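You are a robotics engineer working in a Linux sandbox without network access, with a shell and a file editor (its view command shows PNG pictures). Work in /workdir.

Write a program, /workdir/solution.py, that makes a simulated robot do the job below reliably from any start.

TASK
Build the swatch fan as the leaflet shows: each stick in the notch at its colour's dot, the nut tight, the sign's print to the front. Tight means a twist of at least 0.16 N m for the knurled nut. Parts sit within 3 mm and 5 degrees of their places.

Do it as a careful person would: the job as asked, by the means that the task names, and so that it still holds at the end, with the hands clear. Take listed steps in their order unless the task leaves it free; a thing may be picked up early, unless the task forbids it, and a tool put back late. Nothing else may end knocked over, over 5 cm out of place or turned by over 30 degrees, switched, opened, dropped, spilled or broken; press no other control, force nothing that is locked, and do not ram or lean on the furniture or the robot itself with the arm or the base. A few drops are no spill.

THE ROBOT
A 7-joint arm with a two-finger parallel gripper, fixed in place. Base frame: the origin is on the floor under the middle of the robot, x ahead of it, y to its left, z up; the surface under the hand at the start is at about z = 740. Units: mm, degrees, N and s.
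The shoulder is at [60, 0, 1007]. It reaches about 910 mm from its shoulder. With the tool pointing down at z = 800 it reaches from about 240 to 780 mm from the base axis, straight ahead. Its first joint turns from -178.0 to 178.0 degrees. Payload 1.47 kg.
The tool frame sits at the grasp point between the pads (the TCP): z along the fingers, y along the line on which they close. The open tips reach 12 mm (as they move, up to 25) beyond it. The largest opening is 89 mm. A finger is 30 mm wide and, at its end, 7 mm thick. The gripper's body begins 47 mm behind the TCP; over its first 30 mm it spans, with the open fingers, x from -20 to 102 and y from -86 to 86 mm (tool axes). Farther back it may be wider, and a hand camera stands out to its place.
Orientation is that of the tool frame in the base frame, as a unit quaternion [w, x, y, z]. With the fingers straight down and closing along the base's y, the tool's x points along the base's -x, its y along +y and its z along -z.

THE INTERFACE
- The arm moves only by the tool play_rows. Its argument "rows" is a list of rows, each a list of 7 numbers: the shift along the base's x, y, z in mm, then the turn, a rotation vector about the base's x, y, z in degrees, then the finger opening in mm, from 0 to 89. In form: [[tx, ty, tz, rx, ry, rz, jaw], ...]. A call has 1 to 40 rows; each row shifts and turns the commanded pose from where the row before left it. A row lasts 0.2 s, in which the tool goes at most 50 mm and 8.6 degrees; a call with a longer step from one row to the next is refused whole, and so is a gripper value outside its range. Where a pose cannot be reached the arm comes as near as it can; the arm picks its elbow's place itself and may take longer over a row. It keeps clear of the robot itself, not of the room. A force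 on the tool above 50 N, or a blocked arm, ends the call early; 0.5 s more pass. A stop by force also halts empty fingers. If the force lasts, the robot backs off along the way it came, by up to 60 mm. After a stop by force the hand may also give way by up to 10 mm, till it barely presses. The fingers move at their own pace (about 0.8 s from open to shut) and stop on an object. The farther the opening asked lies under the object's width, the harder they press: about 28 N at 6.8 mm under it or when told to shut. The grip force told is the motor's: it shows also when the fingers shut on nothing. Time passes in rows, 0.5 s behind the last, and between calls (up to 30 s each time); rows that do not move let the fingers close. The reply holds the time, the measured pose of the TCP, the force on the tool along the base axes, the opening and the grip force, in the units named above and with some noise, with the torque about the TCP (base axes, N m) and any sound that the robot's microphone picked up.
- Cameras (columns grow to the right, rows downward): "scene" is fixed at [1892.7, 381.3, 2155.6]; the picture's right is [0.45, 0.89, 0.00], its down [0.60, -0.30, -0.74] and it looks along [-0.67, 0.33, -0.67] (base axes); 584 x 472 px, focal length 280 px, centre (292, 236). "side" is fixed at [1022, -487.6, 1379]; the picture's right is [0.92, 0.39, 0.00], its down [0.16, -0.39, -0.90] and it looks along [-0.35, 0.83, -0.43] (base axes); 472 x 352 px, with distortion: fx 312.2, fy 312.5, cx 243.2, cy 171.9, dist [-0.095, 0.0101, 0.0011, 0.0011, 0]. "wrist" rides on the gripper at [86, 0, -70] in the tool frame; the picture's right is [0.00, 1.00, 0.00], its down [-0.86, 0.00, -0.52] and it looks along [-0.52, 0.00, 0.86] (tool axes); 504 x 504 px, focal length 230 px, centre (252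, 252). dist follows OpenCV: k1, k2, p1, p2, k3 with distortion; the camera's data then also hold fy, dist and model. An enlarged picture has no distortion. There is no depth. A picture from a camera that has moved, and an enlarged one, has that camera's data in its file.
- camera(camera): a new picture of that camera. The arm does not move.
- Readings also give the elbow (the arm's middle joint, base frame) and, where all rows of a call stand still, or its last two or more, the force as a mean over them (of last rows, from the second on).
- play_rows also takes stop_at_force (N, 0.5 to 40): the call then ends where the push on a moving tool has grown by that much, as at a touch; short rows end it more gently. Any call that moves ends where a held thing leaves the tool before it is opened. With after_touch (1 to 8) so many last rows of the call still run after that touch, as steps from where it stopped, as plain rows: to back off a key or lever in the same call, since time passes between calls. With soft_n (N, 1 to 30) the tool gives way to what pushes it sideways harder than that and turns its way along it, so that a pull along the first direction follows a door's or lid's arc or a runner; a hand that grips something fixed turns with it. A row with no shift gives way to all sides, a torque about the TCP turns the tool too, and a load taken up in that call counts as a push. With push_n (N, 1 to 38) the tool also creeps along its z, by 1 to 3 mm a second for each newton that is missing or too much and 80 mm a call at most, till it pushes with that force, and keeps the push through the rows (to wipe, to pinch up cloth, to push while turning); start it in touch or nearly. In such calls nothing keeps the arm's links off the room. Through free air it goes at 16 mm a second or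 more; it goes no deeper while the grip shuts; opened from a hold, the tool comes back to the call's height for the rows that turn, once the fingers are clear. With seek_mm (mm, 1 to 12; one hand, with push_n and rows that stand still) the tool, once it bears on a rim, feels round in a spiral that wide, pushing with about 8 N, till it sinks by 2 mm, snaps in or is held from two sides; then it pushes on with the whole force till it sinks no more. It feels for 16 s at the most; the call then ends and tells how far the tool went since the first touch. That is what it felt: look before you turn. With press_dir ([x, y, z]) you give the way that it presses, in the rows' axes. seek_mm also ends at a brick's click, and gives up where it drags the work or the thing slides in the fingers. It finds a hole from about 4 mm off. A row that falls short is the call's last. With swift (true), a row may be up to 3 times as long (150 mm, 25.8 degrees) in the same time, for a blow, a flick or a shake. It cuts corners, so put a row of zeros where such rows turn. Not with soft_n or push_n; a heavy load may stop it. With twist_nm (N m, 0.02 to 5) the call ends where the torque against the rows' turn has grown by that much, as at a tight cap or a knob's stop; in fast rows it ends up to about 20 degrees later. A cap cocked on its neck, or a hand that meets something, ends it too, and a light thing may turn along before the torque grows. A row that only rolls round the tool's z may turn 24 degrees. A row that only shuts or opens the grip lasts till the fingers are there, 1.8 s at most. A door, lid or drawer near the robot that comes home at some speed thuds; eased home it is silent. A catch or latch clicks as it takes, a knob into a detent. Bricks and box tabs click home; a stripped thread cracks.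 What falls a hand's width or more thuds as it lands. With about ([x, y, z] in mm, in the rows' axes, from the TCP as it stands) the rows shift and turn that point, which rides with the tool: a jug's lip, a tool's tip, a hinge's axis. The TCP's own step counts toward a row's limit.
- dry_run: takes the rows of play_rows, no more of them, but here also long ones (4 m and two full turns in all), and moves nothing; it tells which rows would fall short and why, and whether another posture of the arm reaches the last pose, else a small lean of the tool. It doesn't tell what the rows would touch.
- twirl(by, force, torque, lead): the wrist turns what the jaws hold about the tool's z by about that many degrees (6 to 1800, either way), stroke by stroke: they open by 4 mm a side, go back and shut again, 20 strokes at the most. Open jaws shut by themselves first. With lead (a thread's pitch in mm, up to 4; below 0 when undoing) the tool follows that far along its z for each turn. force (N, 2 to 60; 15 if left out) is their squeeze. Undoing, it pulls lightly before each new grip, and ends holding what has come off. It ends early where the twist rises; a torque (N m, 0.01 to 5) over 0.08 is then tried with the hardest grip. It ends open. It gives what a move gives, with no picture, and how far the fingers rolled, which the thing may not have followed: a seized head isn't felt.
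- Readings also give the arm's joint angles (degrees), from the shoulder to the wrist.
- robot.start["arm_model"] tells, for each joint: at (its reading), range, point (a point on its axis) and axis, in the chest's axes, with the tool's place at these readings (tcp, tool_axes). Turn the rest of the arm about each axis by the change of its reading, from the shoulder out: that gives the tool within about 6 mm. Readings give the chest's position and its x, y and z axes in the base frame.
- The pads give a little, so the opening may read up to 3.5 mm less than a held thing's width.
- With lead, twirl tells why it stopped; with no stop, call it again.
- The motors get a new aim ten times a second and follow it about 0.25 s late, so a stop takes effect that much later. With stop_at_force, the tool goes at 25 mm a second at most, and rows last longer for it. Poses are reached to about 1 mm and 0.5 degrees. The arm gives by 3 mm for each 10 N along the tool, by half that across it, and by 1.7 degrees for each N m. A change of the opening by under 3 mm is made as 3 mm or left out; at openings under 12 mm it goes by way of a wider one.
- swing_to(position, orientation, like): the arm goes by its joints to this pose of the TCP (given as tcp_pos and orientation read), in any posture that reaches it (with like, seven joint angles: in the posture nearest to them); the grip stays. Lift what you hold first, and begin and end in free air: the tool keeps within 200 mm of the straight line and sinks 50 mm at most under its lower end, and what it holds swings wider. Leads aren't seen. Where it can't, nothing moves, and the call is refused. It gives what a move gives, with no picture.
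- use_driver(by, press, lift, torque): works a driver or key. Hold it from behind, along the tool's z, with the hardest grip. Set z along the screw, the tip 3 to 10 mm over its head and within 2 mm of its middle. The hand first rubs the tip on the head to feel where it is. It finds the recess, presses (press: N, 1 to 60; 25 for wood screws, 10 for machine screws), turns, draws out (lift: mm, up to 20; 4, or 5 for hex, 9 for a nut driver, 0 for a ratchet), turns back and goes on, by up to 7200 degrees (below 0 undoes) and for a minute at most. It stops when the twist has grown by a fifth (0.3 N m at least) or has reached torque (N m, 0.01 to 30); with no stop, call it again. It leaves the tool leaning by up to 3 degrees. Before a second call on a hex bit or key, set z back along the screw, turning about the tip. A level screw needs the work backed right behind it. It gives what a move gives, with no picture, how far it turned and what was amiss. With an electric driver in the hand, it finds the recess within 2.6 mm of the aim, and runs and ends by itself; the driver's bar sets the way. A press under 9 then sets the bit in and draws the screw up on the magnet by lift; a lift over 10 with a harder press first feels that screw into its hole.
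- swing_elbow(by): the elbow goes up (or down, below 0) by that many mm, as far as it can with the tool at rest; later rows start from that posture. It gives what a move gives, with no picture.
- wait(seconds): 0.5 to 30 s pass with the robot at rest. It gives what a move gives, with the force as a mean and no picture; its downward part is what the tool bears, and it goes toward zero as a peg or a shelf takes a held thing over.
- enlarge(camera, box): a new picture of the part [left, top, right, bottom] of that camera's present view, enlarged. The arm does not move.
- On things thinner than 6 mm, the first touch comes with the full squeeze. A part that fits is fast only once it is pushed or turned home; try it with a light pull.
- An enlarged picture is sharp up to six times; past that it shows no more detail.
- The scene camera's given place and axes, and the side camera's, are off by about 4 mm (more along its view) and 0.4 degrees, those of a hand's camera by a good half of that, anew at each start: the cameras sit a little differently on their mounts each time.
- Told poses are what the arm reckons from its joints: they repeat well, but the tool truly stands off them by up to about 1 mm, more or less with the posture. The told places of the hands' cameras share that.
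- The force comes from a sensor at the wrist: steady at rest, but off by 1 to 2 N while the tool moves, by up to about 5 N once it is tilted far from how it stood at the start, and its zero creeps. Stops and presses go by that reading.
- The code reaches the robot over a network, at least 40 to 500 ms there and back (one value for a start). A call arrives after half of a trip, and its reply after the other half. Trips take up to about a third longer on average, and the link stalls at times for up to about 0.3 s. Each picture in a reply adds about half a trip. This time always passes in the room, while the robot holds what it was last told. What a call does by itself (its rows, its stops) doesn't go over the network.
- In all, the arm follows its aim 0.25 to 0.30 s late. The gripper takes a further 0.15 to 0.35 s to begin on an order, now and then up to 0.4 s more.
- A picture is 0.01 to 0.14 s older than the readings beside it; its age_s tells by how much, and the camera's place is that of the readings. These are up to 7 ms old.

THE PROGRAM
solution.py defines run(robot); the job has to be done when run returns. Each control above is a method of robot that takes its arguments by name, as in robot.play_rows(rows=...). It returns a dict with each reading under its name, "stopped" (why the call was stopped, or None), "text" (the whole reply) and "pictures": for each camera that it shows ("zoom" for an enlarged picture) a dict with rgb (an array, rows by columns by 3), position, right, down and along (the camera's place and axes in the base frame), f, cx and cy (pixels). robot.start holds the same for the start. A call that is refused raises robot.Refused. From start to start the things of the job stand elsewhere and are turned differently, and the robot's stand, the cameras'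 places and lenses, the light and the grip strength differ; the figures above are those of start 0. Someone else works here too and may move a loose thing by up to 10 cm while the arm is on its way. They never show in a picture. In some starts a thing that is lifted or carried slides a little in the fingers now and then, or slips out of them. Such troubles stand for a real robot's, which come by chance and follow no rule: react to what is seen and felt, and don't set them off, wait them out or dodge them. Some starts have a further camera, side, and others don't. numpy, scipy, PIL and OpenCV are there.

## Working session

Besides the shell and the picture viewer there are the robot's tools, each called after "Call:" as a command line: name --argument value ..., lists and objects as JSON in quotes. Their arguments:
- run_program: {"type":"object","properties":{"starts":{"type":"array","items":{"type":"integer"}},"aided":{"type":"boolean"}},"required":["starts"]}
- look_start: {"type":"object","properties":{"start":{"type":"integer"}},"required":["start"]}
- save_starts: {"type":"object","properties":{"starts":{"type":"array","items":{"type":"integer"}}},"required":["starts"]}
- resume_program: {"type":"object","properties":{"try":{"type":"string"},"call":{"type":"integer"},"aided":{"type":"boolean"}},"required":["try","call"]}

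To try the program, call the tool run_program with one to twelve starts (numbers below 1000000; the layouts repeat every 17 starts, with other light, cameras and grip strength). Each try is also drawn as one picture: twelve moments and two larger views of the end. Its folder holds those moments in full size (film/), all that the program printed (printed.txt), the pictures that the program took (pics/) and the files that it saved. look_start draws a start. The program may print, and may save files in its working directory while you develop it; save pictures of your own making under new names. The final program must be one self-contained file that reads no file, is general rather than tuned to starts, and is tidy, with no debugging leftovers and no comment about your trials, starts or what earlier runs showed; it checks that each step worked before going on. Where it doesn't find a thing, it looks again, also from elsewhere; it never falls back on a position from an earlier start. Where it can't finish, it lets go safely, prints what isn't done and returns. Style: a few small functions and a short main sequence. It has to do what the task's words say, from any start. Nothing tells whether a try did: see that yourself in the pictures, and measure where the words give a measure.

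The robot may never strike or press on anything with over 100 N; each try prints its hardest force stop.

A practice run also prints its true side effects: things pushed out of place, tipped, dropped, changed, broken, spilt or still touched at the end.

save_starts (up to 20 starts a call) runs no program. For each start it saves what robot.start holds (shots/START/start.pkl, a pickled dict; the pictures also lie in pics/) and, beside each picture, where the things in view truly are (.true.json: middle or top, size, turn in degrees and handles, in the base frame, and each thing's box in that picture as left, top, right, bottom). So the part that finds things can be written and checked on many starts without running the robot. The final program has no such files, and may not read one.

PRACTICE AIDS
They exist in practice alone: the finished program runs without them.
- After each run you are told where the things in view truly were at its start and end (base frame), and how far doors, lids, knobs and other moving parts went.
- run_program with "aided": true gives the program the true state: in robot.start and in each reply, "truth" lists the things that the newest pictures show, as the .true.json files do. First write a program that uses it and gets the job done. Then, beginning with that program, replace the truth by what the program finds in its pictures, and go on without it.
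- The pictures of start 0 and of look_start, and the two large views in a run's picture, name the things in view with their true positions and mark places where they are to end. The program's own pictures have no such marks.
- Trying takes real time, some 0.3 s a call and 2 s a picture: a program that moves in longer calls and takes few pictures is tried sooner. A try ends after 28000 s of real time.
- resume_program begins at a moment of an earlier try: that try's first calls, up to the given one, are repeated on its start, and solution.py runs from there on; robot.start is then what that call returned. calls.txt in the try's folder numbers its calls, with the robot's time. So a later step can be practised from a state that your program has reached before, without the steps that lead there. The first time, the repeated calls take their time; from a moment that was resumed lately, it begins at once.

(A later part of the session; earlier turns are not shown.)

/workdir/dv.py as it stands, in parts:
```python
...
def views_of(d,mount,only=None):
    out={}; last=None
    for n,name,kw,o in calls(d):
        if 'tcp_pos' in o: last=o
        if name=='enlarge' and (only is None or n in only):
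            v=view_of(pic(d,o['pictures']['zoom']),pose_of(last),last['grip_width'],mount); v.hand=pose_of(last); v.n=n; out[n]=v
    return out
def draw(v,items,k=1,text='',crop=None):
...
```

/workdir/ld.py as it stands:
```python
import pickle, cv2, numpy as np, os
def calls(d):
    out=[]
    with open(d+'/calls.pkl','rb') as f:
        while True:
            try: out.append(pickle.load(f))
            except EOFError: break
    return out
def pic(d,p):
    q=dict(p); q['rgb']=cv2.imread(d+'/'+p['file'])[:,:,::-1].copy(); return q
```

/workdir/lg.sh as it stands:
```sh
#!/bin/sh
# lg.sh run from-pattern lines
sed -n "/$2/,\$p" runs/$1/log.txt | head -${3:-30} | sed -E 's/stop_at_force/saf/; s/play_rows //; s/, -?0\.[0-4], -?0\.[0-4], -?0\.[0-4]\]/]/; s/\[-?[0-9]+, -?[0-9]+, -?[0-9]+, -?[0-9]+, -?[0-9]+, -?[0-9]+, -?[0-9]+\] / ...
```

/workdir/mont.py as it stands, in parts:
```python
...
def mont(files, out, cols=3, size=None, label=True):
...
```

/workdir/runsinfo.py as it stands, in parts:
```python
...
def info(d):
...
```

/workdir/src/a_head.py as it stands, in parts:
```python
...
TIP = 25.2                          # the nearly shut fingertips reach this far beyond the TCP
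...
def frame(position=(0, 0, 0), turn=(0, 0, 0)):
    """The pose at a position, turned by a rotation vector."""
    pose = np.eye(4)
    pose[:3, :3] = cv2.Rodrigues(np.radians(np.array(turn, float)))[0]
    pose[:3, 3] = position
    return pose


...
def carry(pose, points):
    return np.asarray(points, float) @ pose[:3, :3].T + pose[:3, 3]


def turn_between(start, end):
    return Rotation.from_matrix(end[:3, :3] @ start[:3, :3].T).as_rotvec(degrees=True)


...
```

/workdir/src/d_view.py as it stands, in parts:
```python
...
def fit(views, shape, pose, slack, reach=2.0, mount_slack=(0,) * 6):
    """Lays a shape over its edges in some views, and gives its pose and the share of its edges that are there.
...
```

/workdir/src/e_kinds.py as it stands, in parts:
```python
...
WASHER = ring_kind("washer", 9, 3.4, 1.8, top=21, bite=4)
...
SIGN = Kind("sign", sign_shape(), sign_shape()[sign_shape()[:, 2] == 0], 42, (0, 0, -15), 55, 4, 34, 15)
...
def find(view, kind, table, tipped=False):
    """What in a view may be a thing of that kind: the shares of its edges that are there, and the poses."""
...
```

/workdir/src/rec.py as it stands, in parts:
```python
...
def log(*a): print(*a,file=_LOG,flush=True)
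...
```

```bash
cd /workdir && cat dv.py runsinfo.py mont.py; for s in 1 25 8 6 11 14; do grep -n -B1 'sight washer' runs/015_start$s/log.txt | grep enlarge | head -3; done; dmesg 2>/dev/null | tail -5
```

```text
import pickle, cv2, numpy as np, sys, time
from ld import calls, pic
from mont import mont
import glob
for f in sorted(glob.glob('/workdir/src/[a-y]_*.py')): exec(compile(open(f).read(),f,'exec'))
CAM=np.eye(4); CAM[:3,3]=(86,0,-70); CAM[:3,:3]=Rotation.from_matrix(np.array([[0,1,0],[-0.8572,0,-0.515],[-0.515,0,0.8572]]).T).as_matrix()
def old(f,mount,jaw=0):
    d=pickle.load(open(f,'rb')); told=frame(d['position']); told[:3,:3]=np.array([d['right'],d['down'],d['along']]).T
    return view_of(d,told@np.linalg.inv(CAM),jaw,mount)
def pose_of(o):
    p=frame(o['tcp_pos']); p[:3,:3]=Rotation.from_quat(np.roll(o['orientation'],-1)).as_matrix(); return p
def views_of(d,mount,only=None):
    out={}; last=None
    for n,name,kw,o in calls(d):
        if 'tcp_pos' in o: last=o
        if name=='enlarge' and (only is None or n in only):
            v=view_of(pic(d,o['pictures']['zoom']),pose_of(last),last['grip_width'],mount); v.hand=pose_of(last); v.n=n; out[n]=v
    return out
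def draw(v,items,k=1,text='',crop=None):
    im=np.clip(v.rgb,0,255).astype(np.uint8)[:,:,::-1].copy(); im[v.clear==0]=im[v.clear==0]//2+np.array([60,0,0],np.uint8)
    im=cv2.resize(im,None,fx=k,fy=k,interpolation=cv2.INTER_CUBIC)
    for shape,pose in items:
        px,_=v.outline(visible(shape,pose,v.pose[:3,3]),pose)
        for p in px: cv2.circle(im,tuple(np.rint(np.clip((p+.5)*k-.5,-999,9999)*16).astype(int)),14,(0,0,255),-1,cv2.LINE_AA,4)
    if crop is not None:
        c=(v.pixels(crop[0])+.5)*k; r=int(crop[1]*v.scale(crop[0])*k); im=cv2.getRectSubPix(im,(2*r,2*r),(float(c[0]),float(c[1])))
        im=cv2.resize(im,(300,300))
    cv2.putText(im,text,(3,14),0,0.45,(0,255,0),1)
    return im
def truth(d,first=True):
    th={}
    for n,name,kw,o in calls(d):
        t=o.get('truth',[]); t=t if isinstance(t,list) else t.get('things',[])
        for x in t:
            if not first or x['name'] not in th: th[x['name']]=x
    return th
np.set_printoptions(precision=2,suppress=True,linewidth=170)
def offsets(v,shape,pose,reach):
    e,spots,n,st=trace(v,shape,pose,reach)
    p0=v.pixels(carry(pose,e[:,:3])); p1=v.pixels(carry(pose,e[:,:3]+0.1*e[:,6:9]))
    gain=((p1-p0)*n).sum(1)*10
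    return e,((spots-p0)*n).sum(1)/gain,st
import re, numpy as np
def info(d):
    L=open('runs/'+d+'/log.txt').read().split('\n')
    c=[l for l in L if l.startswith('calib')][-1]
    a=re.findall(r'\[([^\[\]]+)\]',c); f=lambda s:np.array(s.replace(',',' ').split(),float)
    yaw=float(re.search(r'\] (-?[0-9.]+) \[',c).group(1))
    pics={}; last=[]
    for l in L:
        m=re.match(r'#(\d+) enlarge',l)
        if m: last.append(int(m.group(1)))
        elif l and not l.startswith('#'):
            pics.setdefault(' '.join(l.split()[:2]) if l.startswith('sight') else l.split()[0],[]).append((last,l)); last=[]
    return f(a[0]),yaw,f(a[1]),pics
import sys, cv2, numpy as np
def mont(files, out, cols=3, size=None, label=True):
    ims=[]
    for f in files:
        im=cv2.imread(f) if isinstance(f,str) else f.copy()
        if size: 
            k=size/max(im.shape[:2]); im=cv2.resize(im,None,fx=k,fy=k,interpolation=cv2.INTER_AREA if k<1 else cv2.INTER_CUBIC)
        if label and isinstance(f,str): cv2.putText(im,f[-28:],(3,14),0,0.45,(0,0,255),1)
        ims.append(im)
    h=max(i.shape[0] for i in ims); w=max(i.shape[1] for i in ims)
    rows=(len(ims)+cols-1)//cols
    M=np.zeros((rows*h,cols*w,3),np.uint8)
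    for k,i in enumerate(ims): M[k//cols*h:k//cols*h+i.shape[0],k%cols*w:k%cols*w+i.shape[1]]=i
    cv2.imwrite(out,M)
if __name__=='__main__':
    mont(sys.argv[4:],sys.argv[1],int(sys.argv[2]),int(sys.argv[3]) or None)
516-#376 enlarge {'box': [210, 183, 294, 267]}
525-#383 enlarge {'box': [211, 184, 295, 268]}
570-#426 enlarge {'box': [210, 184, 294, 268]}
488-#349 enlarge {'box': [210, 181, 294, 265]}
497-#356 enlarge {'box': [209, 182, 293, 266]}
542-#399 enlarge {'box': [209, 182, 293, 266]}
477-#341 enlarge {'box': [210, 181, 294, 265]}
486-#348 enlarge {'box': [210, 182, 294, 266]}
531-#391 enlarge {'box': [210, 182, 294, 266]}
494-#352 enlarge {'box': [210, 182, 294, 266]}
464-#331 enlarge {'box': [210, 180, 294, 264]}
469-#336 enlarge {'box': [210, 183, 294, 267]}
484-#348 enlarge {'box': [210, 183, 294, 267]}
493-#355 enlarge {'box': [210, 183, 294, 267]}
```

```bash
cd /workdir && cat > t19.py <<'E'
from dv import *
from runsinfo import info
ims=[];ims2=[]
for s,n in ((1,376),(25,349),(8,341),(6,352),(11,331),(14,336)):
    d=f'015_start{s}'; st,yaw,mount,pics=info(d)
    v=views_of('runs/'+d,mount,[n])[n]
    f=sorted(find(v,WASHER,st[2]-14),key=lambda x:-x[0])
    p=f[0][1]; print(s,v.rgb.shape,f[0][0],fit([v],WASHER.shape,p,(1,1,1,1,1,0))[1],p[:3,3],st[2]-14)
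    ims.append(draw(v,[],1,str(s),(p[:3,3],16))); ims2.append(draw(v,[(WASHER.shape,p)],1,str(s),(p[:3,3],16)))
mont(ims+ims2,'v/a.png',6)
E
python t19.py; cat ld.py
```

```text
1 (504, 504, 3) 0.49958477955413383 0.8731700580248406 [260.74 398.72 763.14] 740.1
25 (504, 504, 3) 0.5339420850986779 0.8943838665043976 [254.75 453.04 762.23] 739.8
8 (504, 504, 3) 0.47029521373435534 0.849529323479757 [253.91 452.6  762.26] 739.9
6 (504, 504, 3) 0.7041844138224199 0.8775078001940558 [254.31 415.25 762.18] 740.0
11 (504, 504, 3) 0.5830137449721255 0.8841217399950225 [187.41 455.15 762.24] 740.0
14 (504, 504, 3) 0.6104775612711909 0.8860804559792949 [230.63 485.27 761.7 ] 738.7
import pickle, cv2, numpy as np, os
def calls(d):
    out=[]
    with open(d+'/calls.pkl','rb') as f:
        while True:
            try: out.append(pickle.load(f))
            except EOFError: break
    return out
def pic(d,p):
    q=dict(p); q['rgb']=cv2.imread(d+'/'+p['file'])[:,:,::-1].copy(); return q
```

View /workdir/v/a.png

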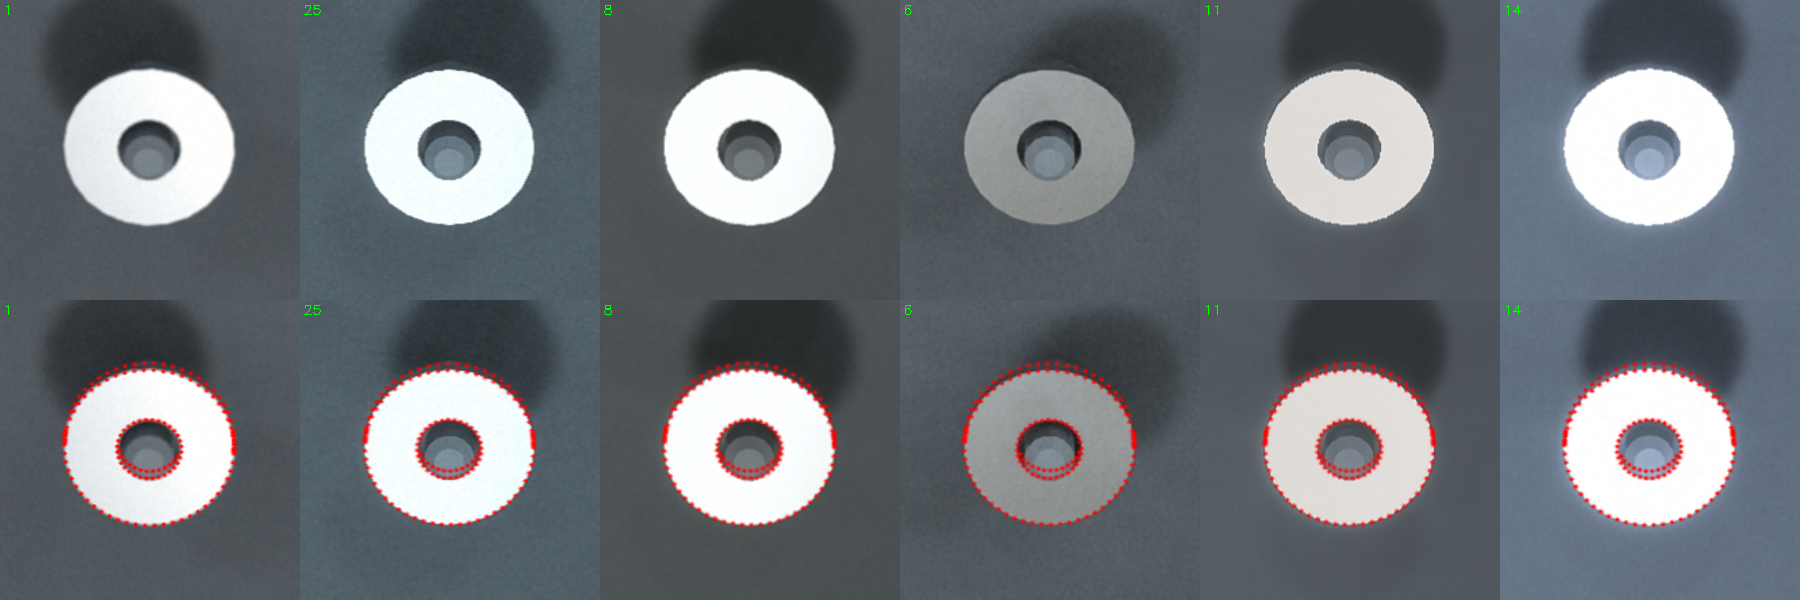

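```bash
cd /workdir && ./lg.sh 015_start14 '== the washer' 22; echo; ./lg.sh 015_start6 '== the washer' 36
```

```text
== the washer
guess 0.87 [230.58 484.95 761.81] 0 True
#334 592.9s swing_to {} [230.7, 485.2, 873.8] F [0.0, -0.1, 0.2] w 42.8 0.0 
#335 594.3s {(2, [0.0, 0.0, 0.0], 30.0)} [230.8, 485.2, 873.8] F [0.1, 0.0, 0.1] w 29.9 0.1 
#336 pic
sight washer None [230.58 484.95 760.91] [(0.61, array([230.62, 485.25, 761.69]), -0.0, 0)]
#337 598.3s {(15, [-0.2, 0.0, -72.9], 30.0), 'saf': 5} [230.7, 484.6, 800.1] F [-0.2, -0.1, 0.3] w 29.9 0.0 
#338 601.1s {(11, [-0.1, 0.6, -17.2], 30.0), 'saf': 3} [230.7, 485.8, 783.1] F [0.1, -0.1, 0.4] w 29.9 0.1 
#339 602.8s {(2, [0.0, 0.0, 0.0], 10.0)} [232.1, 486.2, 785.3] F [1.2, -1.4, 4.2] w 9.9 0.5 
#340 604.6s {(2, [0.0, 0.0, 0.0], 30.0)} [232.0, 486.1, 785.4] F [-0.1, 0.1, 0.2] w 29.9 0.0 
TROUBLE the washer the fingers missed it
#341 606.1s {(4, [0.0, 0.0, 108.5], 30.0)} [230.2, 485.7, 890.7] F [-0.1, 0.1, 0.6] w 29.9 0.0 
#342 607.1s {(1, [0.0, 0.0, 23.0], 30.0)} [230.5, 485.8, 914.3] F [0.1, 0.1, 0.6] w 29.9 0.1 
#343 608.5s {(2, [0.0, 0.0, 0.0], 0.0)} [230.5, 485.7, 914.2] F [0.1, -0.1, 0.1] w 0.0 23.0 
#344 609.9s swing_to {} [204.0, 409.7, 989.5] F [0.2, 0.0, 0.5] w 0.0 22.9 
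#345 pic
guess 0.71 [229.04 484.97 762.97] 0 True
#346 612.0s swing_to {} [228.7, 485.0, 873.4] F [0.2, -0.2, 0.3] w 0.0 23.0 
#347 613.7s {(2, [0.0, 0.0, 0.0], 30.0)} [228.7, 485.1, 873.9] F [0.1, 0.1, 0.2] w 29.9 0.1 
#348 pic
sight washer None [229.04 484.97 762.07] [(0.51, array([229.32, 486.33, 761.38]), 0.0, 1)]
#349 614.9s {(2, [0.0, 0.0, 39.8], 30.0)} [229.0, 484.2, 913.8] F [0.0, -0.1, -0.1] w 29.9 0.1 

== the washer
guess 0.81 [253.58 415.33 763.48] 0 True
#350 697.9s swing_to {} [254.4, 415.5, 875.0] F [-0.2, 0.5, -0.3] w 43.2 0.0 
#351 700.4s {(2, [0.0, 0.0, 0.0], 30.0)} [253.0, 415.5, 874.9] F [-0.3, 0.3, -0.4] w 30.0 0.2 
#352 pic
sight washer None [253.58 415.33 762.58] [(0.7, array([254.29, 415.26, 762.17]), -0.0, 0)]
#353 704.0s swing_to {} [254.6, 414.8, 875.0] F [-0.1, 0.5, -0.4] w 30.0 0.0 
#354 708.1s {(15, [-0.3, 0.5, -73.6], 30.0), 'saf': 5} [253.9, 414.8, 801.8] F [-0.4, 0.4, -0.3] w 30.0 0.0 
#355 711.4s {(12, [0.4, 0.5, -18.4], 30.0), 'saf': 3} [254.4, 415.2, 783.9] F [-0.1, 0.3, -0.2] w 30.0 0.0 
#356 713.4s {(2, [0.0, 0.0, 0.0], 10.0)} [254.4, 415.1, 783.8] F [-0.1, 0.3, -0.2] w 17.6 18.9 
#357 715.1s {(4, [0.0, 0.0, 16.0], 10.0)} [254.4, 414.9, 799.8] F [-0.2, 0.2, -0.5] w 17.6 18.3 
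#358 716.6s {(3, [0.3, 0.2, 75.4], 10.0)} [254.9, 415.4, 875.1] F [-0.1, 0.6, -0.1] w 17.6 18.6 
#359 718.8s swing_to {} [426.4, 321.3, 873.5] F [-0.3, 0.4, -0.3] w 17.6 18.2 
#360 pic
  held 0.91 [ 0.29  0.23 -0.62] [-0.  -0.3 -0. ]
#361 pic
  stand 0.45 [ 0.37 -0.18  0.  ] 0.12
#362 721.4s {(2, [0.1, 0.2, -7.4], 10.0)} [426.1, 320.9, 865.8] F [-0.1, 0.2, -0.3] w 17.6 18.5 
#363 722.8s {(2, [0.4, 0.6, -4.7], 10.0)} [427.0, 322.2, 861.8] F [-0.1, 0.4, -0.4] w 17.6 18.2 
#364 724.9s {(10, [-0.5, -0.7, -9.7], 10.0), 'saf': 2.5} [427.2, 321.1, 857.2] F [-0.1, 0.2, -0.4] w 17.6 18.7 stopped in row 6: touch
  entry -0.9 [ 0.66 -0.36  5.14] [-0.1, 0.2, -0.4]
#365 726.6s {(4, [0.0, 0.0, 16.9], 10.0)} [427.2, 321.4, 874.9] F [-0.2, 0.3, -0.5] w 17.6 18.6 
#366 pic
  held 0.93 [-0.61 -0.11  0.24] [-0.   -9.09  0.  ]
#367 pic
  stand 0.44 [-0.22  0.18  0.  ] -0.06
#368 729.4s {(3, [-3.7, -2.7, -9.4, 6.1, -6.4, -0.2], 10.0)} [423.4, 318.7, 865.3] F [-0.4, 0.3, -0.4] w 17.6 18.1 
#369 730.7s {(2, [0.1, -0.0, -4.8], 10.0)} [423.1, 318.6, 860.0] F [-0.3, 0.3, -0.4] w 17.6 18.4 
#370 733.5s {(9, [0.4, 0.1, -8.5], 10.0), 'saf': 2.5} [423.3, 319.0, 851.9] F [-0.2, 0.1, -0.4] w 17.6 18.2 
  entry -5.6 [-0.22  0.34  0.42] [-0.2, 0.1, -0.4]
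#371 735.4s {(5, [0.2, -0.3, -7.5], 10.0), 'saf': 3} [423.7, 318.3, 844.9] F [-0.5, 0.4, 0.7] w 17.6 18.1 
  down [ 0.18 -0.36  0.54] [-0.5, 0.4, 0.7]
#372 737.2s {(2, [0.0, 0.0, 0.0], 25.0)} [423.7, 318.4, 845.1] F [0.0, 0.1, 0.1] w 24.8 0.0 
#373 738.8s {(3, [0.0, 0.0, 12.0], 25.0)} [423.5, 318.2, 857.1] F [0.0, 0.3, -0.5] w 24.8 0.0 
#374 739.9s {(1, [0.0, 0.0, 18.1], 25.0)} [423.4, 318.8, 874.7] F [-0.3, 0.5, -0.3] w 24.8 0.1 
#375 pic
```

```bash
cd /workdir && cat > stats.py <<'E'
import sys,re,glob,numpy as np
for d in sys.argv[1:]:
    L=[l for l in open(d+'/log.txt').read().split('\n') if l and not l.startswith('#')]
    print('-----',d); cur=None; rows={}
    for l in L:
        if l.startswith('==') and '@' not in l: cur=l[3:].replace('the ','').replace(' stick',''); rows[cur]=[]
        w=l.split()
        if w[0]=='guess': rows[cur].append('g'+w[1][1:])
        elif w[0]=='sight':
            m=re.search(r'\[\((-?[0-9.]+),',l); rows[cur].append('s'+(m.group(1)[1:] if m else '-'))
        elif w[0]=='held':
            v=np.array(re.findall(r'-?\d+\.\d*(?:e[-+]?\d+)?',l),float); rows[cur].append(f'h{w[1][1:]}'+(f'{v[1:].round(1).tolist()}' if abs(v[1:4]).max()>1.5 or abs(v[4:]).max()>2 else ''))
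        elif w[0]=='stand' and l.startswith(' '): rows[cur].append('S'+w[1][1:])
        elif w[0] in('entry','slot'): rows[cur].append('e'+w[1])
        elif w[0]=='down':
            v=np.array(re.findall(r'-?\d+\.\d*(?:e[-+]?\d+)?',l),float); rows[cur].append(f'd{v[2]:.1f}')
        elif w[0]=='seated':
            v=np.array(re.findall(r'-?\d+\.\d*(?:e[-+]?\d+)?',l),float); rows[cur].append(f'ok{w[1][1:]}'+(f'{v[1:].round(1).tolist()}' if abs(v[1:4]).max()>1.3 or abs(v[4:]).max()>1.5 else ''))
        elif w[0]=='TROUBLE': rows[cur].append('!'+' '.join(w[-4:])+'!')
        elif w[0]=='calib': rows[cur].append('c'+w[1][1:4])
    for k,v in rows.items(): print(f'{k[:7]:7s}',' '.join(v)[:260])
E
python stats.py runs/015_start{1,25,6,8,11,14}
```

```text
----- runs/015_start1
stand   c.68 c.68
collar  g.71 s.78 h.73 S.64 e-6.1 d2.4 ok.63
white   g.84 s.92 h.84 S.63 e-5.4 d-0.1 ok.94
beige   g.76 s.92 h.73 S.6 e-6.0 d-0.3 ok.89
yellow  g.67 s.91 g.3 s.94 h.67 S.59 e-5.4 d-0.2 ok.92
orange  g.7 s.88 h.75 S.55 e-6.7 d-0.0 ok.93
red     g.7 s.94 h.73 S.53 e-6.6 d-0.6 ok.9
pink    g.83 s.88 h.72[-0.0, -0.5, 1.5, -0.0, 2.0, 0.1] S.48 e-5.5 d0.3 ok.92
purple  g.71 s.87 h.79 S.49 e0.1 h.78 S.5 e-5.8 d1.1 ok.89
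blue    g.63 s.92 g.3 s.95 h.74[-0.0, -0.3, 2.8, -0.0, 3.5, 0.2] S.47 e-5.7 d0.1 ok.83
teal    g.78 s.88 h.83 S.45 e-6.3 d-0.1 ok.87
green   g.8 s.89 h.85[0.2, -0.4, 2.0, 0.0, 1.8, -0.2] S.42 e-5.3 d-0.0 ok.75
brown   g.74 s.89 h.86 S.39 e-6.5 d0.1 ok.7
black   g.65 s.77 h.85[0.3, 0.0, 2.1, -0.0, 2.2, -0.1] S.37 e-6.4 d-0.5 ok.7
cover d g.95 s.86 h.74 S.39 e-6.5 d0.1 ok.66
washer  g.81 s.5 g.74 s.53 g.76 s.52 !be found within reach! !be found within reach! !be found within reach! !be found within reach! !be found within reach!
----- runs/015_start25
stand   c.73 c.74
collar  g.89 s.86 h.79 S.67 e-4.7 d0.2 ok.64
white   g.88 s.95 h.65 S.68 e-6.4 d-0.1 ok.98
beige   g.9 s.96 h.81[-0.3, -0.5, 2.4, -0.0, 3.9, 0.3] S.66 e-6.1 d-0.6 ok.97
yellow  g.94 s.94 h.8 S.65 e1.0 h.8 S.64 e-5.7 d0.6 ok.94
orange  g.93 s.94 h.82 S.62 e-5.8 d-0.2 ok.96
red     g.89 s.94 h.74 S.59 e-0.9 h.79 S.58 e-6.2 d0.3 ok.9
pink    g.87 s.96 h.86[0.6, -0.6, 1.6, 0.0, 1.8, -0.0] S.57 e-6.2 d0.4 ok.94
purple  g.81 s.93 h.84 S.54 e-7.1 d0.2 ok.9
blue    g.86 s.94 h.83 S.52 e-5.5 d-0.4 ok.89
teal    g.88 s.95 h.84 S.49 e-5.4 d0.7 ok.86
green   g.79 s.94 h.9 S.47 e-5.9 d0.0 ok.81
brown   g.81 s.9 h.89 S.44 e-6.7 d-0.2 ok.85
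black   g.7 s.92 h.86 S.43 e-6.2 d0.3 ok.88
cover d g.94 s.93 h.72 S.38 e-7.3 d-0.6 ok.68
washer  g.86 s.53 g.72 s.5 g.93 s.46 !be found within reach! g.93 s.48 !be found within reach! !be found within reach!
----- runs/015_start6
stand   c.71 c.70
collar  g.96 s.88 h.93 S.67 e-5.7 d1.2 ok.74
white   g.89 s.95 h.87 S.71 e-5.3 d0.6 ok.98
beige   g.96 s.94 h.89 S.68 e-6.8 d-0.5 ok.94
yellow  g.95 s.95 h.88 S.65 e-6.3 d0.2 ok.94
orange  g.86 s.94 h.82 S.6 e-4.7 d0.6 ok.9
red     g.87 s.95 h.8 S.57 e-6.3 d0.1 ok.95
pink    g.94 s.94 h.85 S.53 e-6.1 d-0.1 ok.93
purple  g.78 s.93 h.8 S.51 e-6.6 d0.1 ok.84
blue    g.8 s.94 h.75 S.51 e-5.9 d0.9 ok.79
teal    g.93 s.94 h.75 S.47 e-0.4 h.74 S.48 e-6.4 d0.3 ok.87
green   g.82 s.93 h.75 S.46 e1.1 h.77 S.44 e-5.0 d0.1 ok.9
brown   g.84 s.89 h.79 S.44 e-6.4 d0.4 ok.76
black   g.75 s.9 h.69 S.4 e-0.2 h.7 S.4 e-5.8 d-0.2 ok.75
cover d g.96 s.91 h.82 S.38 e-4.9 d1.0 ok.72
washer  g.81 s.7 h.91 S.45 e-0.9 h.93[-0.6, -0.1, 0.2, -0.0, -9.1, 0.0] S.44 e-5.6 d0.5 ok.64
nut     g.89 s.82 h.96 S.4 e-6.1 d-0.6 ok.94
tighten ok.95 ok.9
sign    g.97 s.89 h.67 S.4 e10.0 h.66 S.41 e2.1 ok.85
----- runs/015_start8
stand   c.76 c.76
collar  g.85 s.81 h.94 S.69 e-6.3 d0.1 ok.69
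white   g.83 s.94 h.72 S.68 e-5.2 d0.6 ok.98
beige   g.9 s.96 h.82 S.68 e-5.7 d0.0 ok.93
yellow  g.94 s.95 h.84 S.66 e-0.3 h.86 S.65 e-6.7 d0.7 ok.99
orange  g.88 s.94 h.85 S.62 e-5.6 d-0.0 ok.94
red     g.85 s.94 h.87 S.58 e-5.7 d0.5 ok.94
pink    g.86 s.95 h.92 S.59 e-5.6 d0.3 ok.95
purple  g.75 s.94 h.84 S.54 e-5.6 d0.0 ok.85
blue    g.85 s.94 h.85 S.54 e-4.8 d0.2 ok.8
teal    g.88 s.94 h.88 S.53 e-6.0 d0.1 ok.91
green   g.81 s.94 h.92 S.51 e-6.6 d0.7 ok.85
brown   g.82 s.9 h.92 S.42 e-4.9 d0.2 ok.84
black   g.75 s.92 h.86 S.43 e-6.0 d1.1 ok.78
cover d g.93 s.88 h.75 S.39 e-5.9 d-0.1 ok.74
washer  g.81 s.47 g.61 s.54 g.83 s.45 !be found within reach! !be found within reach! !be found within reach! !be found within reach! !be found within reach! !be found within reach!
----- runs/015_start11
stand   c.75 c.75
collar  g.83 s.86 h.87 S.65 e-5.6 d0.6 ok.77
white   g.94 s.97 h.85 S.72 e-5.4 d0.5 ok.94
beige   g.99 s.97 h.9 S.71 e-6.5 d0.8 ok.97
yellow  g.95 s.96 h.91 S.67 e-5.5 d0.2 ok.95
orange  g.99 s.97 h.93 S.63 e-6.5 d0.6 ok.99
red     g.95 s.95 h.92 S.62 e-6.1 d-0.2 ok.97
pink    g.83 s.97 h.88 S.57 e-5.7 d0.4 ok.99
purple  g.95 s.96 h.94 S.55 e-4.7 d0.3 ok.97
blue    g.85 s.95 h.9 S.54 e-5.1 d-0.1 ok.96
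teal    g.92 s.96 h.94 S.52 e-6.5 d0.7 ok.94
green   g.87 s.96 h.89 S.49 e-6.2 d0.6 ok.93
brown   g.93 s.94 h.85 S.43 e-5.9 d1.0 ok.94
black   g.85 s.95 h.91 S.41 e-5.9 d0.0 ok.92
cover d g.99 s.89 h.77 S.42 e-6.2 d0.4 ok.76
washer  g.87 s.58 h.86 S.43 e-5.9 d-0.1 ok.67
nut     g.91 s.81 h.92 S.44 e-3.7 d-0.2 ok.94
tighten ok.95 ok.98
sign    g.87 s.94 h.71 S.34 e8.9 h.75 S.33 e1.5 ok.92
----- runs/015_start14
stand   c.72 c.72
collar  g.86 s.8 h.88 S.7 e-5.8 d1.6 ok.69
white   g.86 s.95 h.83 S.71 e-6.3 d-0.4 ok.99
beige   g.89 s.95 h.87 S.7 e-5.9 d0.5 ok.92
yellow  g.87 s.94 h.79 S.66 e-4.8 d-0.7 ok.9
orange  g.89 s.94 h.79 S.64 e-5.3 d-0.5 ok.97
red     g.87 s.94 h.8 S.59 e-6.1 d-0.3 ok.94
pink    g.76 s.93 h.86 S.56 e-6.1 d0.6 ok.89
purple  g.8 s.94 h.84 S.58 e-7.1 d0.2 ok.91
blue    g.79 s.94 h.83 S.53 e-5.9 d0.2 ok.86
teal    g.81 s.94 h.85 S.53 e-6.0 d0.0 ok.91
green   g.84 s.94 h.89 S.52 e-6.4 d-0.0 ok.9
brown   g.79 s.92 h.9 S.46 e-6.0 d0.9 ok.89
black   g.72 s.9 h.86 S.42 e-6.6 d-0.2 ok.75
cover d g.98 s.88 h.74 S.4 e-5.9 d0.1 ok.73
washer  g.87 s.61 !the fingers missed it! g.71 s.51 g.74 s.48 g.77 s.58 h.95 S.41 e-6.2 d0.0 ok.62
nut     g.87 s.9 h.69 S.44 e-6.6 d-1.1 ok.97
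tighten ok.97 ok.96
sign    g.97 s.39 g.91 s.9 h.57[1.5, -0.6, -4.5, 0.2, 0.4, -0.0] S.36 e4.7 ok.8
```

```bash
cd /workdir && ./lg.sh 015_start14 '== the sign' 60 200; echo; ./lg.sh 015_start6 '== the sign' 60 200 | tail -32
```

```text
== the sign
guess 0.97 [356.82 332.73 781.46] 1 True
#412 897.6s swing_to {} [356.8, 332.9, 873.9] F [-0.5, 0.1, 0.4] w 39.1 0.1 
#413 899.7s {(2, [0.0, 0.0, 0.0], 16.0)} [356.9, 333.0, 873.9] F [-0.4, 0.2, 0.3] w 16.3 0.0 
#414 pic
#415 903.3s swing_to {} [356.6, 332.7, 873.8] F [-0.3, 0.0, 0.2] w 16.3 0.0 
#416 pic
sight sign None [356.69 332.87 766.46] [(0.39, array([343.33, 345.69, 781.42]), 129.7, 2), (0.35, array([357.79, 342.07, 779.04]), 130.0, 1)]
#417 905.8s {(2, [0.0, 0.0, 39.9], 16.0)} [356.9, 332.7, 913.3] F [-0.5, 0.0, 0.1] w 16.3 0.1 
#418 907.5s {(2, [0.0, 0.0, 0.0], 0.0)} [356.9, 332.9, 914.0] F [-0.5, 0.0, 0.3] w 0.0 20.4 
#419 909.2s swing_to {} [303.2, 272.6, 988.6] F [-0.4, 0.0, 0.3] w 0.0 20.9 
#420 pic
guess 0.91 [603.97  98.37 780.64] 0 True
#421 914.0s swing_to {} [453.7, 185.0, 930.6] F [-0.4, 0.2, 0.2] w 0.0 20.6 
#422 916.3s swing_to {} [604.3, 98.4, 873.8] F [-0.6, 0.2, 0.3] w 0.0 20.8 
#423 918.0s {(2, [0.0, 0.0, 0.0], 16.0)} [604.1, 98.5, 873.9] F [-0.4, 0.3, 0.3] w 16.1 0.0 
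#424 pic
#425 921.7s swing_to {} [604.2, 98.2, 873.8] F [-0.2, 0.1, 0.3] w 16.1 0.0 
#426 pic
sight sign None [603.89  98.29 765.64] [(0.9, array([604.9 , 100.11, 779.62]), 138.4, 0), (0.9, array([604.99, 100.2 , 779.61]), 138.2, 0)]
  ink -1.0 0.0
#427 925.6s swing_to {} [604.9, 99.8, 874.2] F [-0.1, -0.2, 0.5] w 16.1 0.2 
#428 928.9s {(12, [-0.0, 0.3, -55.4], 16.0), 'saf': 5} [604.6, 100.0, 818.3] F [-0.1, 0.2, 0.5] w 16.1 0.0 
#429 933.4s {(18, [0.3, 0.1, -28.5], 16.0), 'saf': 3} [605.0, 100.1, 789.4] F [-0.3, 0.0, 0.4] w 16.1 0.1 
#430 935.0s {(2, [0.0, 0.0, 0.0], 0.0)} [605.2, 100.1, 789.6] F [-0.3, 0.0, 0.4] w 3.9 26.0 
#431 936.7s {(4, [0.0, 0.0, 16.0], 0.0)} [605.2, 100.3, 806.4] F [-0.2, 0.1, 0.2] w 3.9 25.5 
#432 938.2s {(3, [-0.5, 0.6, 86.5], 0.0)} [603.9, 100.9, 891.8] F [-0.3, -0.1, 0.0] w 3.9 25.5 
#433 941.3s swing_to {} [353.5, 336.9, 892.7] F [-0.1, 0.0, 0.0] w 3.9 25.6 
#434 945.8s {(14, [-11.7, -9.2, -64.0], 0.0), 'saf': 5} [341.9, 326.8, 828.1] F [-0.4, -0.1, 0.3] w 3.9 26.0 
#435 pic
  held 0.57 [ 1.52 -0.57 -4.46] [ 0.15  0.4  -0.01]
#436 pic
  stand 0.36 [-1.75  0.26  0.  ] -0.27
#437 948.9s {(5, [8.0, 12.1, -8.0], 0.0), 'saf': 5} [349.6, 338.9, 820.8] F [-0.3, -0.1, 0.0] w 3.9 25.8 
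#438 950.4s {(3, [0.3, 0.0, -6.7], 0.0), 'saf': 5} [349.4, 339.2, 814.0] F [-0.3, 0.1, 0.5] w 3.9 25.8 
#439 953.4s {(14, [0.5, -0.3, -13.9], 0.0), 'saf': 3} [349.6, 338.8, 805.8] F [-0.2, -0.2, 1.2] w 3.9 25.6 stopped in row 11: touch
  slot 4.7 [-0.31 -0.11  4.67] [-0.2, -0.2, 1.2] [0.05, 0.01, -0.01]
#440 954.9s {(2, [0.0, 0.0, 0.0], 11.0)} [349.6, 338.9, 805.8] F [-0.3, 0.1, 0.4] w 10.8 0.0 
#441 956.5s {(3, [0.0, 0.0, 12.0], 11.0)} [349.6, 338.9, 818.5] F [-0.3, 0.1, 0.3] w 10.8 0.1 
#442 957.8s {(2, [0.0, 0.0, 55.4], 11.0)} [349.0, 338.8, 873.3] F [-0.4, 0.1, 0.2] w 10.8 0.1 
#443 pic
  seated 0.8 [-0.22  0.15  0.04] [-0.26  0.15  0.17] False
== the sign @ 443
#444 959.8s {(3, [0.0, 0.0, 80.6], 11.0)} [349.4, 338.8, 953.7] F [0.0, 0.0, -0.1] w 10.8 0.0 
#445 961.9s {(2, [0.0, 0.0, 0.0], 89.0)} [349.5, 339.3, 953.6] F [-0.2, 0.0, 0.3] w 88.8 0.0 

#413 1012.7s {(19, [-0.2, -0.3, -29.2], 16.0), 'saf': 3} [614.3, 25.3, 792.6] F [0.1, 0.3, -0.7] w 16.4 0.0 
#414 1014.9s {(2, [0.0, 0.0, 0.0], 0.0)} [614.2, 25.3, 792.8] F [0.0, 0.2, -0.8] w 4.0 25.8 
#415 1016.9s {(4, [0.0, 0.0, 16.0], 0.0)} [614.2, 25.2, 808.6] F [0.0, 0.0, -0.8] w 4.0 26.3 
#416 1018.7s {(3, [0.0, 0.0, 85.6], 0.0)} [614.7, 24.8, 894.2] F [0.1, 0.1, -1.2] w 4.0 26.1 
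#417 1024.4s swing_to {} [468.3, 363.6, 894.9] F [-0.1, -0.1, -0.7] w 4.0 25.8 
#418 1028.4s {(14, [10.1, 9.8, -63.8], 0.0), 'saf': 5} [478.6, 373.9, 830.3] F [0.1, 0.1, -0.6] w 4.0 25.8 
#419 pic
  held 0.67 [-0.46  0.67  0.76] [ 0.06 -0.43 -0.25]
#420 pic
  stand 0.4 [-0.31  0.23  0.  ] 0.11
#421 1032.4s {(5, [-10.4, -9.3, -13.0, -0.7, -0.4, 0.2], 0.0), 'saf': 5} [467.9, 363.5, 817.7] F [-0.2, 0.1, -0.6] w 4.0 25.5 
#422 1034.2s {(3, [0.3, 1.1, -6.4], 0.0), 'saf': 5} [468.1, 365.1, 811.9] F [0.0, 0.2, -0.8] w 4.0 25.3 
#423 1036.4s {(15, [0.1, -0.5, -14.6], 0.0), 'saf': 3} [468.2, 365.0, 808.3] F [-0.1, -0.1, -0.2] w 4.0 25.9 stopped in row 5: touch
  slot 10.0 [-0.02  0.4   9.99] [-0.1, -0.1, -0.2] [-0.01, 0.06, 0.02]
#424 1038.0s {(2, [0.0, 0.0, 8.0], 0.0)} [468.3, 364.8, 816.2] F [-0.2, 0.2, -0.8] w 4.0 26.0 
#425 1039.9s {(4, [9.8, 9.7, 14.1], 0.0), 'saf': 5} [477.5, 374.3, 830.4] F [0.1, -0.1, -0.9] w 4.0 25.1 
#426 pic
  held 0.66 [-0.4  -0.2   0.51] [ 0.   -0.46 -0.1 ]
#427 pic
  stand 0.41 [0.08 0.13 0.  ] -0.06
#428 1044.0s {(5, [-9.6, -9.4, -13.6, 0.1, -0.5, 0.3], 0.0), 'saf': 5} [468.6, 365.0, 817.0] F [-0.1, 0.1, -0.9] w 4.0 25.4 
#429 1045.8s {(3, [-0.7, -0.1, -6.2, -0.5, -0.1, 0.3], 0.0), 'saf': 5} [467.8, 365.3, 810.9] F [-0.3, 0.1, -0.7] w 4.0 26.3 
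#430 1050.0s {(15, [0.1, -0.4, -14.1], 0.0), 'saf': 3} [467.8, 364.8, 799.9] F [-0.1, -0.1, -0.1] w 4.0 26.0 stopped in row 15: touch
  slot 2.1 [-0.06 -0.07  2.11] [-0.1, -0.1, -0.1] [-0.05, 0.02, 0.04]
#431 1051.9s {(2, [0.0, 0.0, 0.0], 11.0)} [467.9, 365.0, 800.2] F [0.6, 0.4, 0.1] w 10.8 0.2 
#432 1053.7s {(3, [0.0, 0.0, 12.0], 11.0)} [467.8, 365.1, 812.1] F [-0.1, -0.1, -0.5] w 10.8 0.1 
#433 1055.5s {(3, [0.0, 0.0, 63.1], 11.0)} [467.8, 364.5, 874.6] F [-0.4, 0.1, -0.5] w 10.8 0.0 
#434 pic
  seated 0.85 [ 0.15  0.01 -0.15] [-0.06  0.31  0.01] False
== the sign @ 434
#435 1058.1s {(3, [0.0, 0.0, 80.6], 11.0)} [467.6, 364.7, 955.4] F [-0.2, 0.0, -0.8] w 10.8 0.1 
#436 1060.5s {(2, [0.0, 0.0, 0.0], 89.0)} [467.6, 364.6, 955.8] F [-0.1, 0.1, -0.7] w 88.4 0.1 
```

```bash
cd /workdir && cat > t20.py <<'E'
from dv import *
from runsinfo import info
ims=[]
for s,ns in ((14,(435,443)),(6,(419,426)),(11,None)):
    d=f'015_start{s}'; st,yaw,mount,pics=info(d)
    if ns is None: ns=[p[0][-1] for p in pics['held'][-2:]]
    vs=views_of('runs/'+d,mount,ns)
    for n in ns: ims.append(draw(vs[n],[],1,f'{s} #{n}'))
mont(ims,'v/a.png',3)
E
python t20.py
```

```text
(no output)
```

View /workdir/v/a.png

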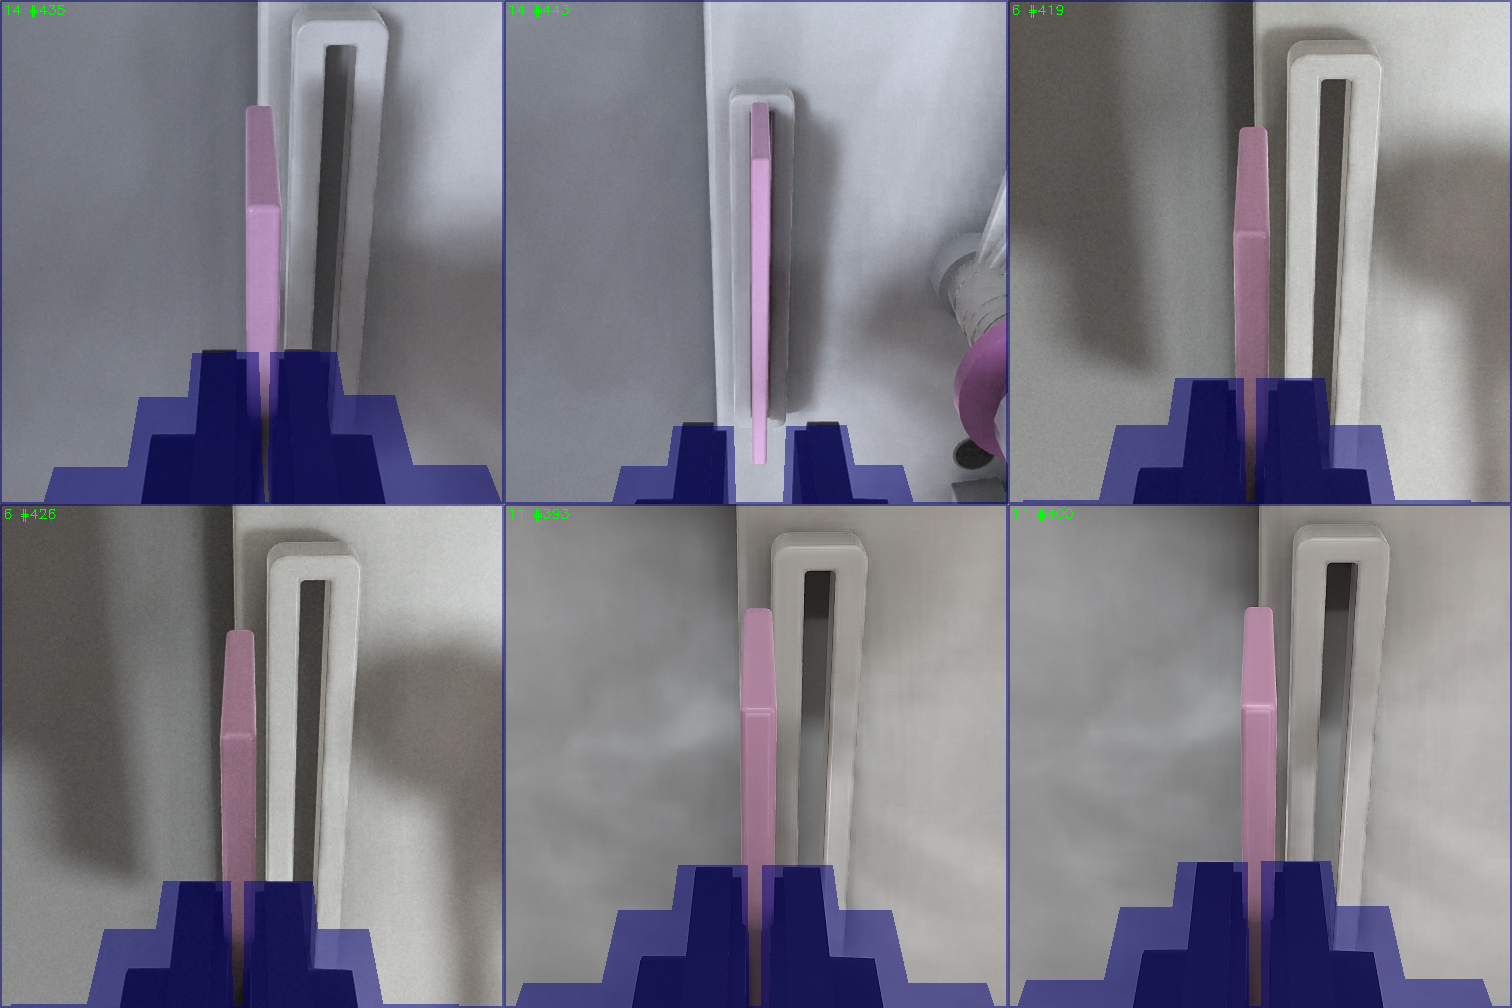

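```bash
cd /workdir && cat > t21.py <<'E'
from dv import *
from runsinfo import info
ims=[]
for d in ('015_start14','015_start6','015_start11','014_start22','013_start3','013_start7','013_start16'):
    st,yaw,mount,pics=info(d)
    L=open('runs/'+d+'/log.txt').read()
    n0=int(re.search(r'== the sign\n(?:.*\n)*?#(\d+)',L).group(1)) if (re:=__import__('re')) else 0
    ns=[p[0][-1] for p in pics['held'] if p[0][-1]>n0]
    vs=views_of('runs/'+d,mount,ns)
    for n in ns:
        v=vs[n]; ex=v.hand@frame((0,0,TIP-15),(180,0,0))
        out=[]
        for y in (0,-0.7,0.7):
            fits=[fit([v],SIGN.shape,ex@frame((x,y,0)),(1.5,0.7,0,0.3,0.3,0.3),1.5) for x in (0,-2,2)]
            p,s=max(fits,key=lambda r:r[1]); p,s=fit([v],SIGN.shape,p,(1.5,0.7,0,0.3,0.3,0.3),1.0)
            c=np.linalg.inv(ex)@p; out.append((round(s,2),c[:2,3].round(2).tolist(),turn_between(np.eye(4),c).round(2).tolist()))
            if y==0: ims.append(draw(v,[(SIGN.shape,p)],2,f'{d} #{n}',(carry(p,(45,0,-10)),17)))
        print(d,n,*out)
mont(ims,'v/a.png',5,400)
E
python t21.py
```

```text
015_start14 435 (np.float64(0.69), [0.57, 0.79], [-0.01, -0.06, 0.08]) (np.float64(0.36), [0.57, -0.25], [-0.05, -0.03, -0.01]) (np.float64(0.67), [0.57, 0.82], [0.04, -0.05, 0.06])
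015_start6 419 (np.float64(0.67), [0.38, -0.4], [0.01, 0.44, -0.12]) (np.float64(0.67), [0.38, -0.46], [0.01, 0.42, -0.04]) (np.float64(0.67), [0.38, -0.33], [0.0, 0.44, -0.2])
015_start6 426 (np.float64(0.65), [0.24, -0.29], [-0.01, -0.15, -0.07]) (np.float64(0.65), [0.24, -0.34], [-0.02, -0.15, -0.01]) (np.float64(0.57), [0.86, -0.23], [-0.03, 0.05, -0.17])
015_start11 393 (np.float64(0.69), [0.04, -0.22], [-0.04, -0.13, -0.16]) (np.float64(0.69), [0.2, -0.24], [-0.06, 0.34, -0.13]) (np.float64(0.69), [0.04, -0.19], [-0.03, -0.13, -0.21])
015_start11 400 (np.float64(0.73), [0.48, -0.38], [-0.2, 0.49, -0.15]) (np.float64(0.73), [0.48, -0.42], [-0.21, 0.49, -0.1]) (np.float64(0.73), [0.48, -0.36], [-0.19, 0.49, -0.19])
014_start22 469 (np.float64(0.74), [3.48, 0.5], [0.01, -0.56, 0.07]) (np.float64(0.74), [3.48, 0.48], [-0.0, -0.56, 0.1]) (np.float64(0.74), [3.48, 0.53], [0.02, -0.56, 0.03])
013_start3 193 (np.float64(0.55), [3.03, -0.28], [0.12, 0.02, 0.21]) (np.float64(0.55), [3.04, -0.31], [0.11, 0.03, 0.25]) (np.float64(0.55), [3.02, -0.25], [0.13, 0.02, 0.16])
013_start3 200 (np.float64(0.64), [3.64, -0.68], [0.01, 0.06, 0.16]) (np.float64(0.64), [3.64, -0.7], [-0.0, 0.06, 0.19]) (np.float64(0.64), [3.57, -0.65], [0.04, 0.26, 0.12])
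013_start3 207 (np.float64(0.64), [3.4, -0.31], [0.07, 0.19, 0.08]) (np.float64(0.64), [3.39, -0.32], [0.06, 0.21, 0.11]) (np.float64(0.64), [3.39, -0.29], [0.08, 0.22, 0.06])
013_start7 109 (np.float64(0.62), [-0.24, 0.5], [-0.19, 0.52, -0.06]) (np.float64(0.62), [-0.24, 0.46], [-0.2, 0.52, -0.0]) (np.float64(0.62), [-0.24, 0.53], [-0.18, 0.52, -0.11])
013_start16 76 (np.float64(0.66), [4.07, -0.82], [-0.05, -0.1, -0.12]) (np.float64(0.66), [4.07, -0.79], [-0.13, -0.12, -0.16]) (np.float64(0.66), [4.07, -0.78], [-0.0, -0.1, -0.19])
```

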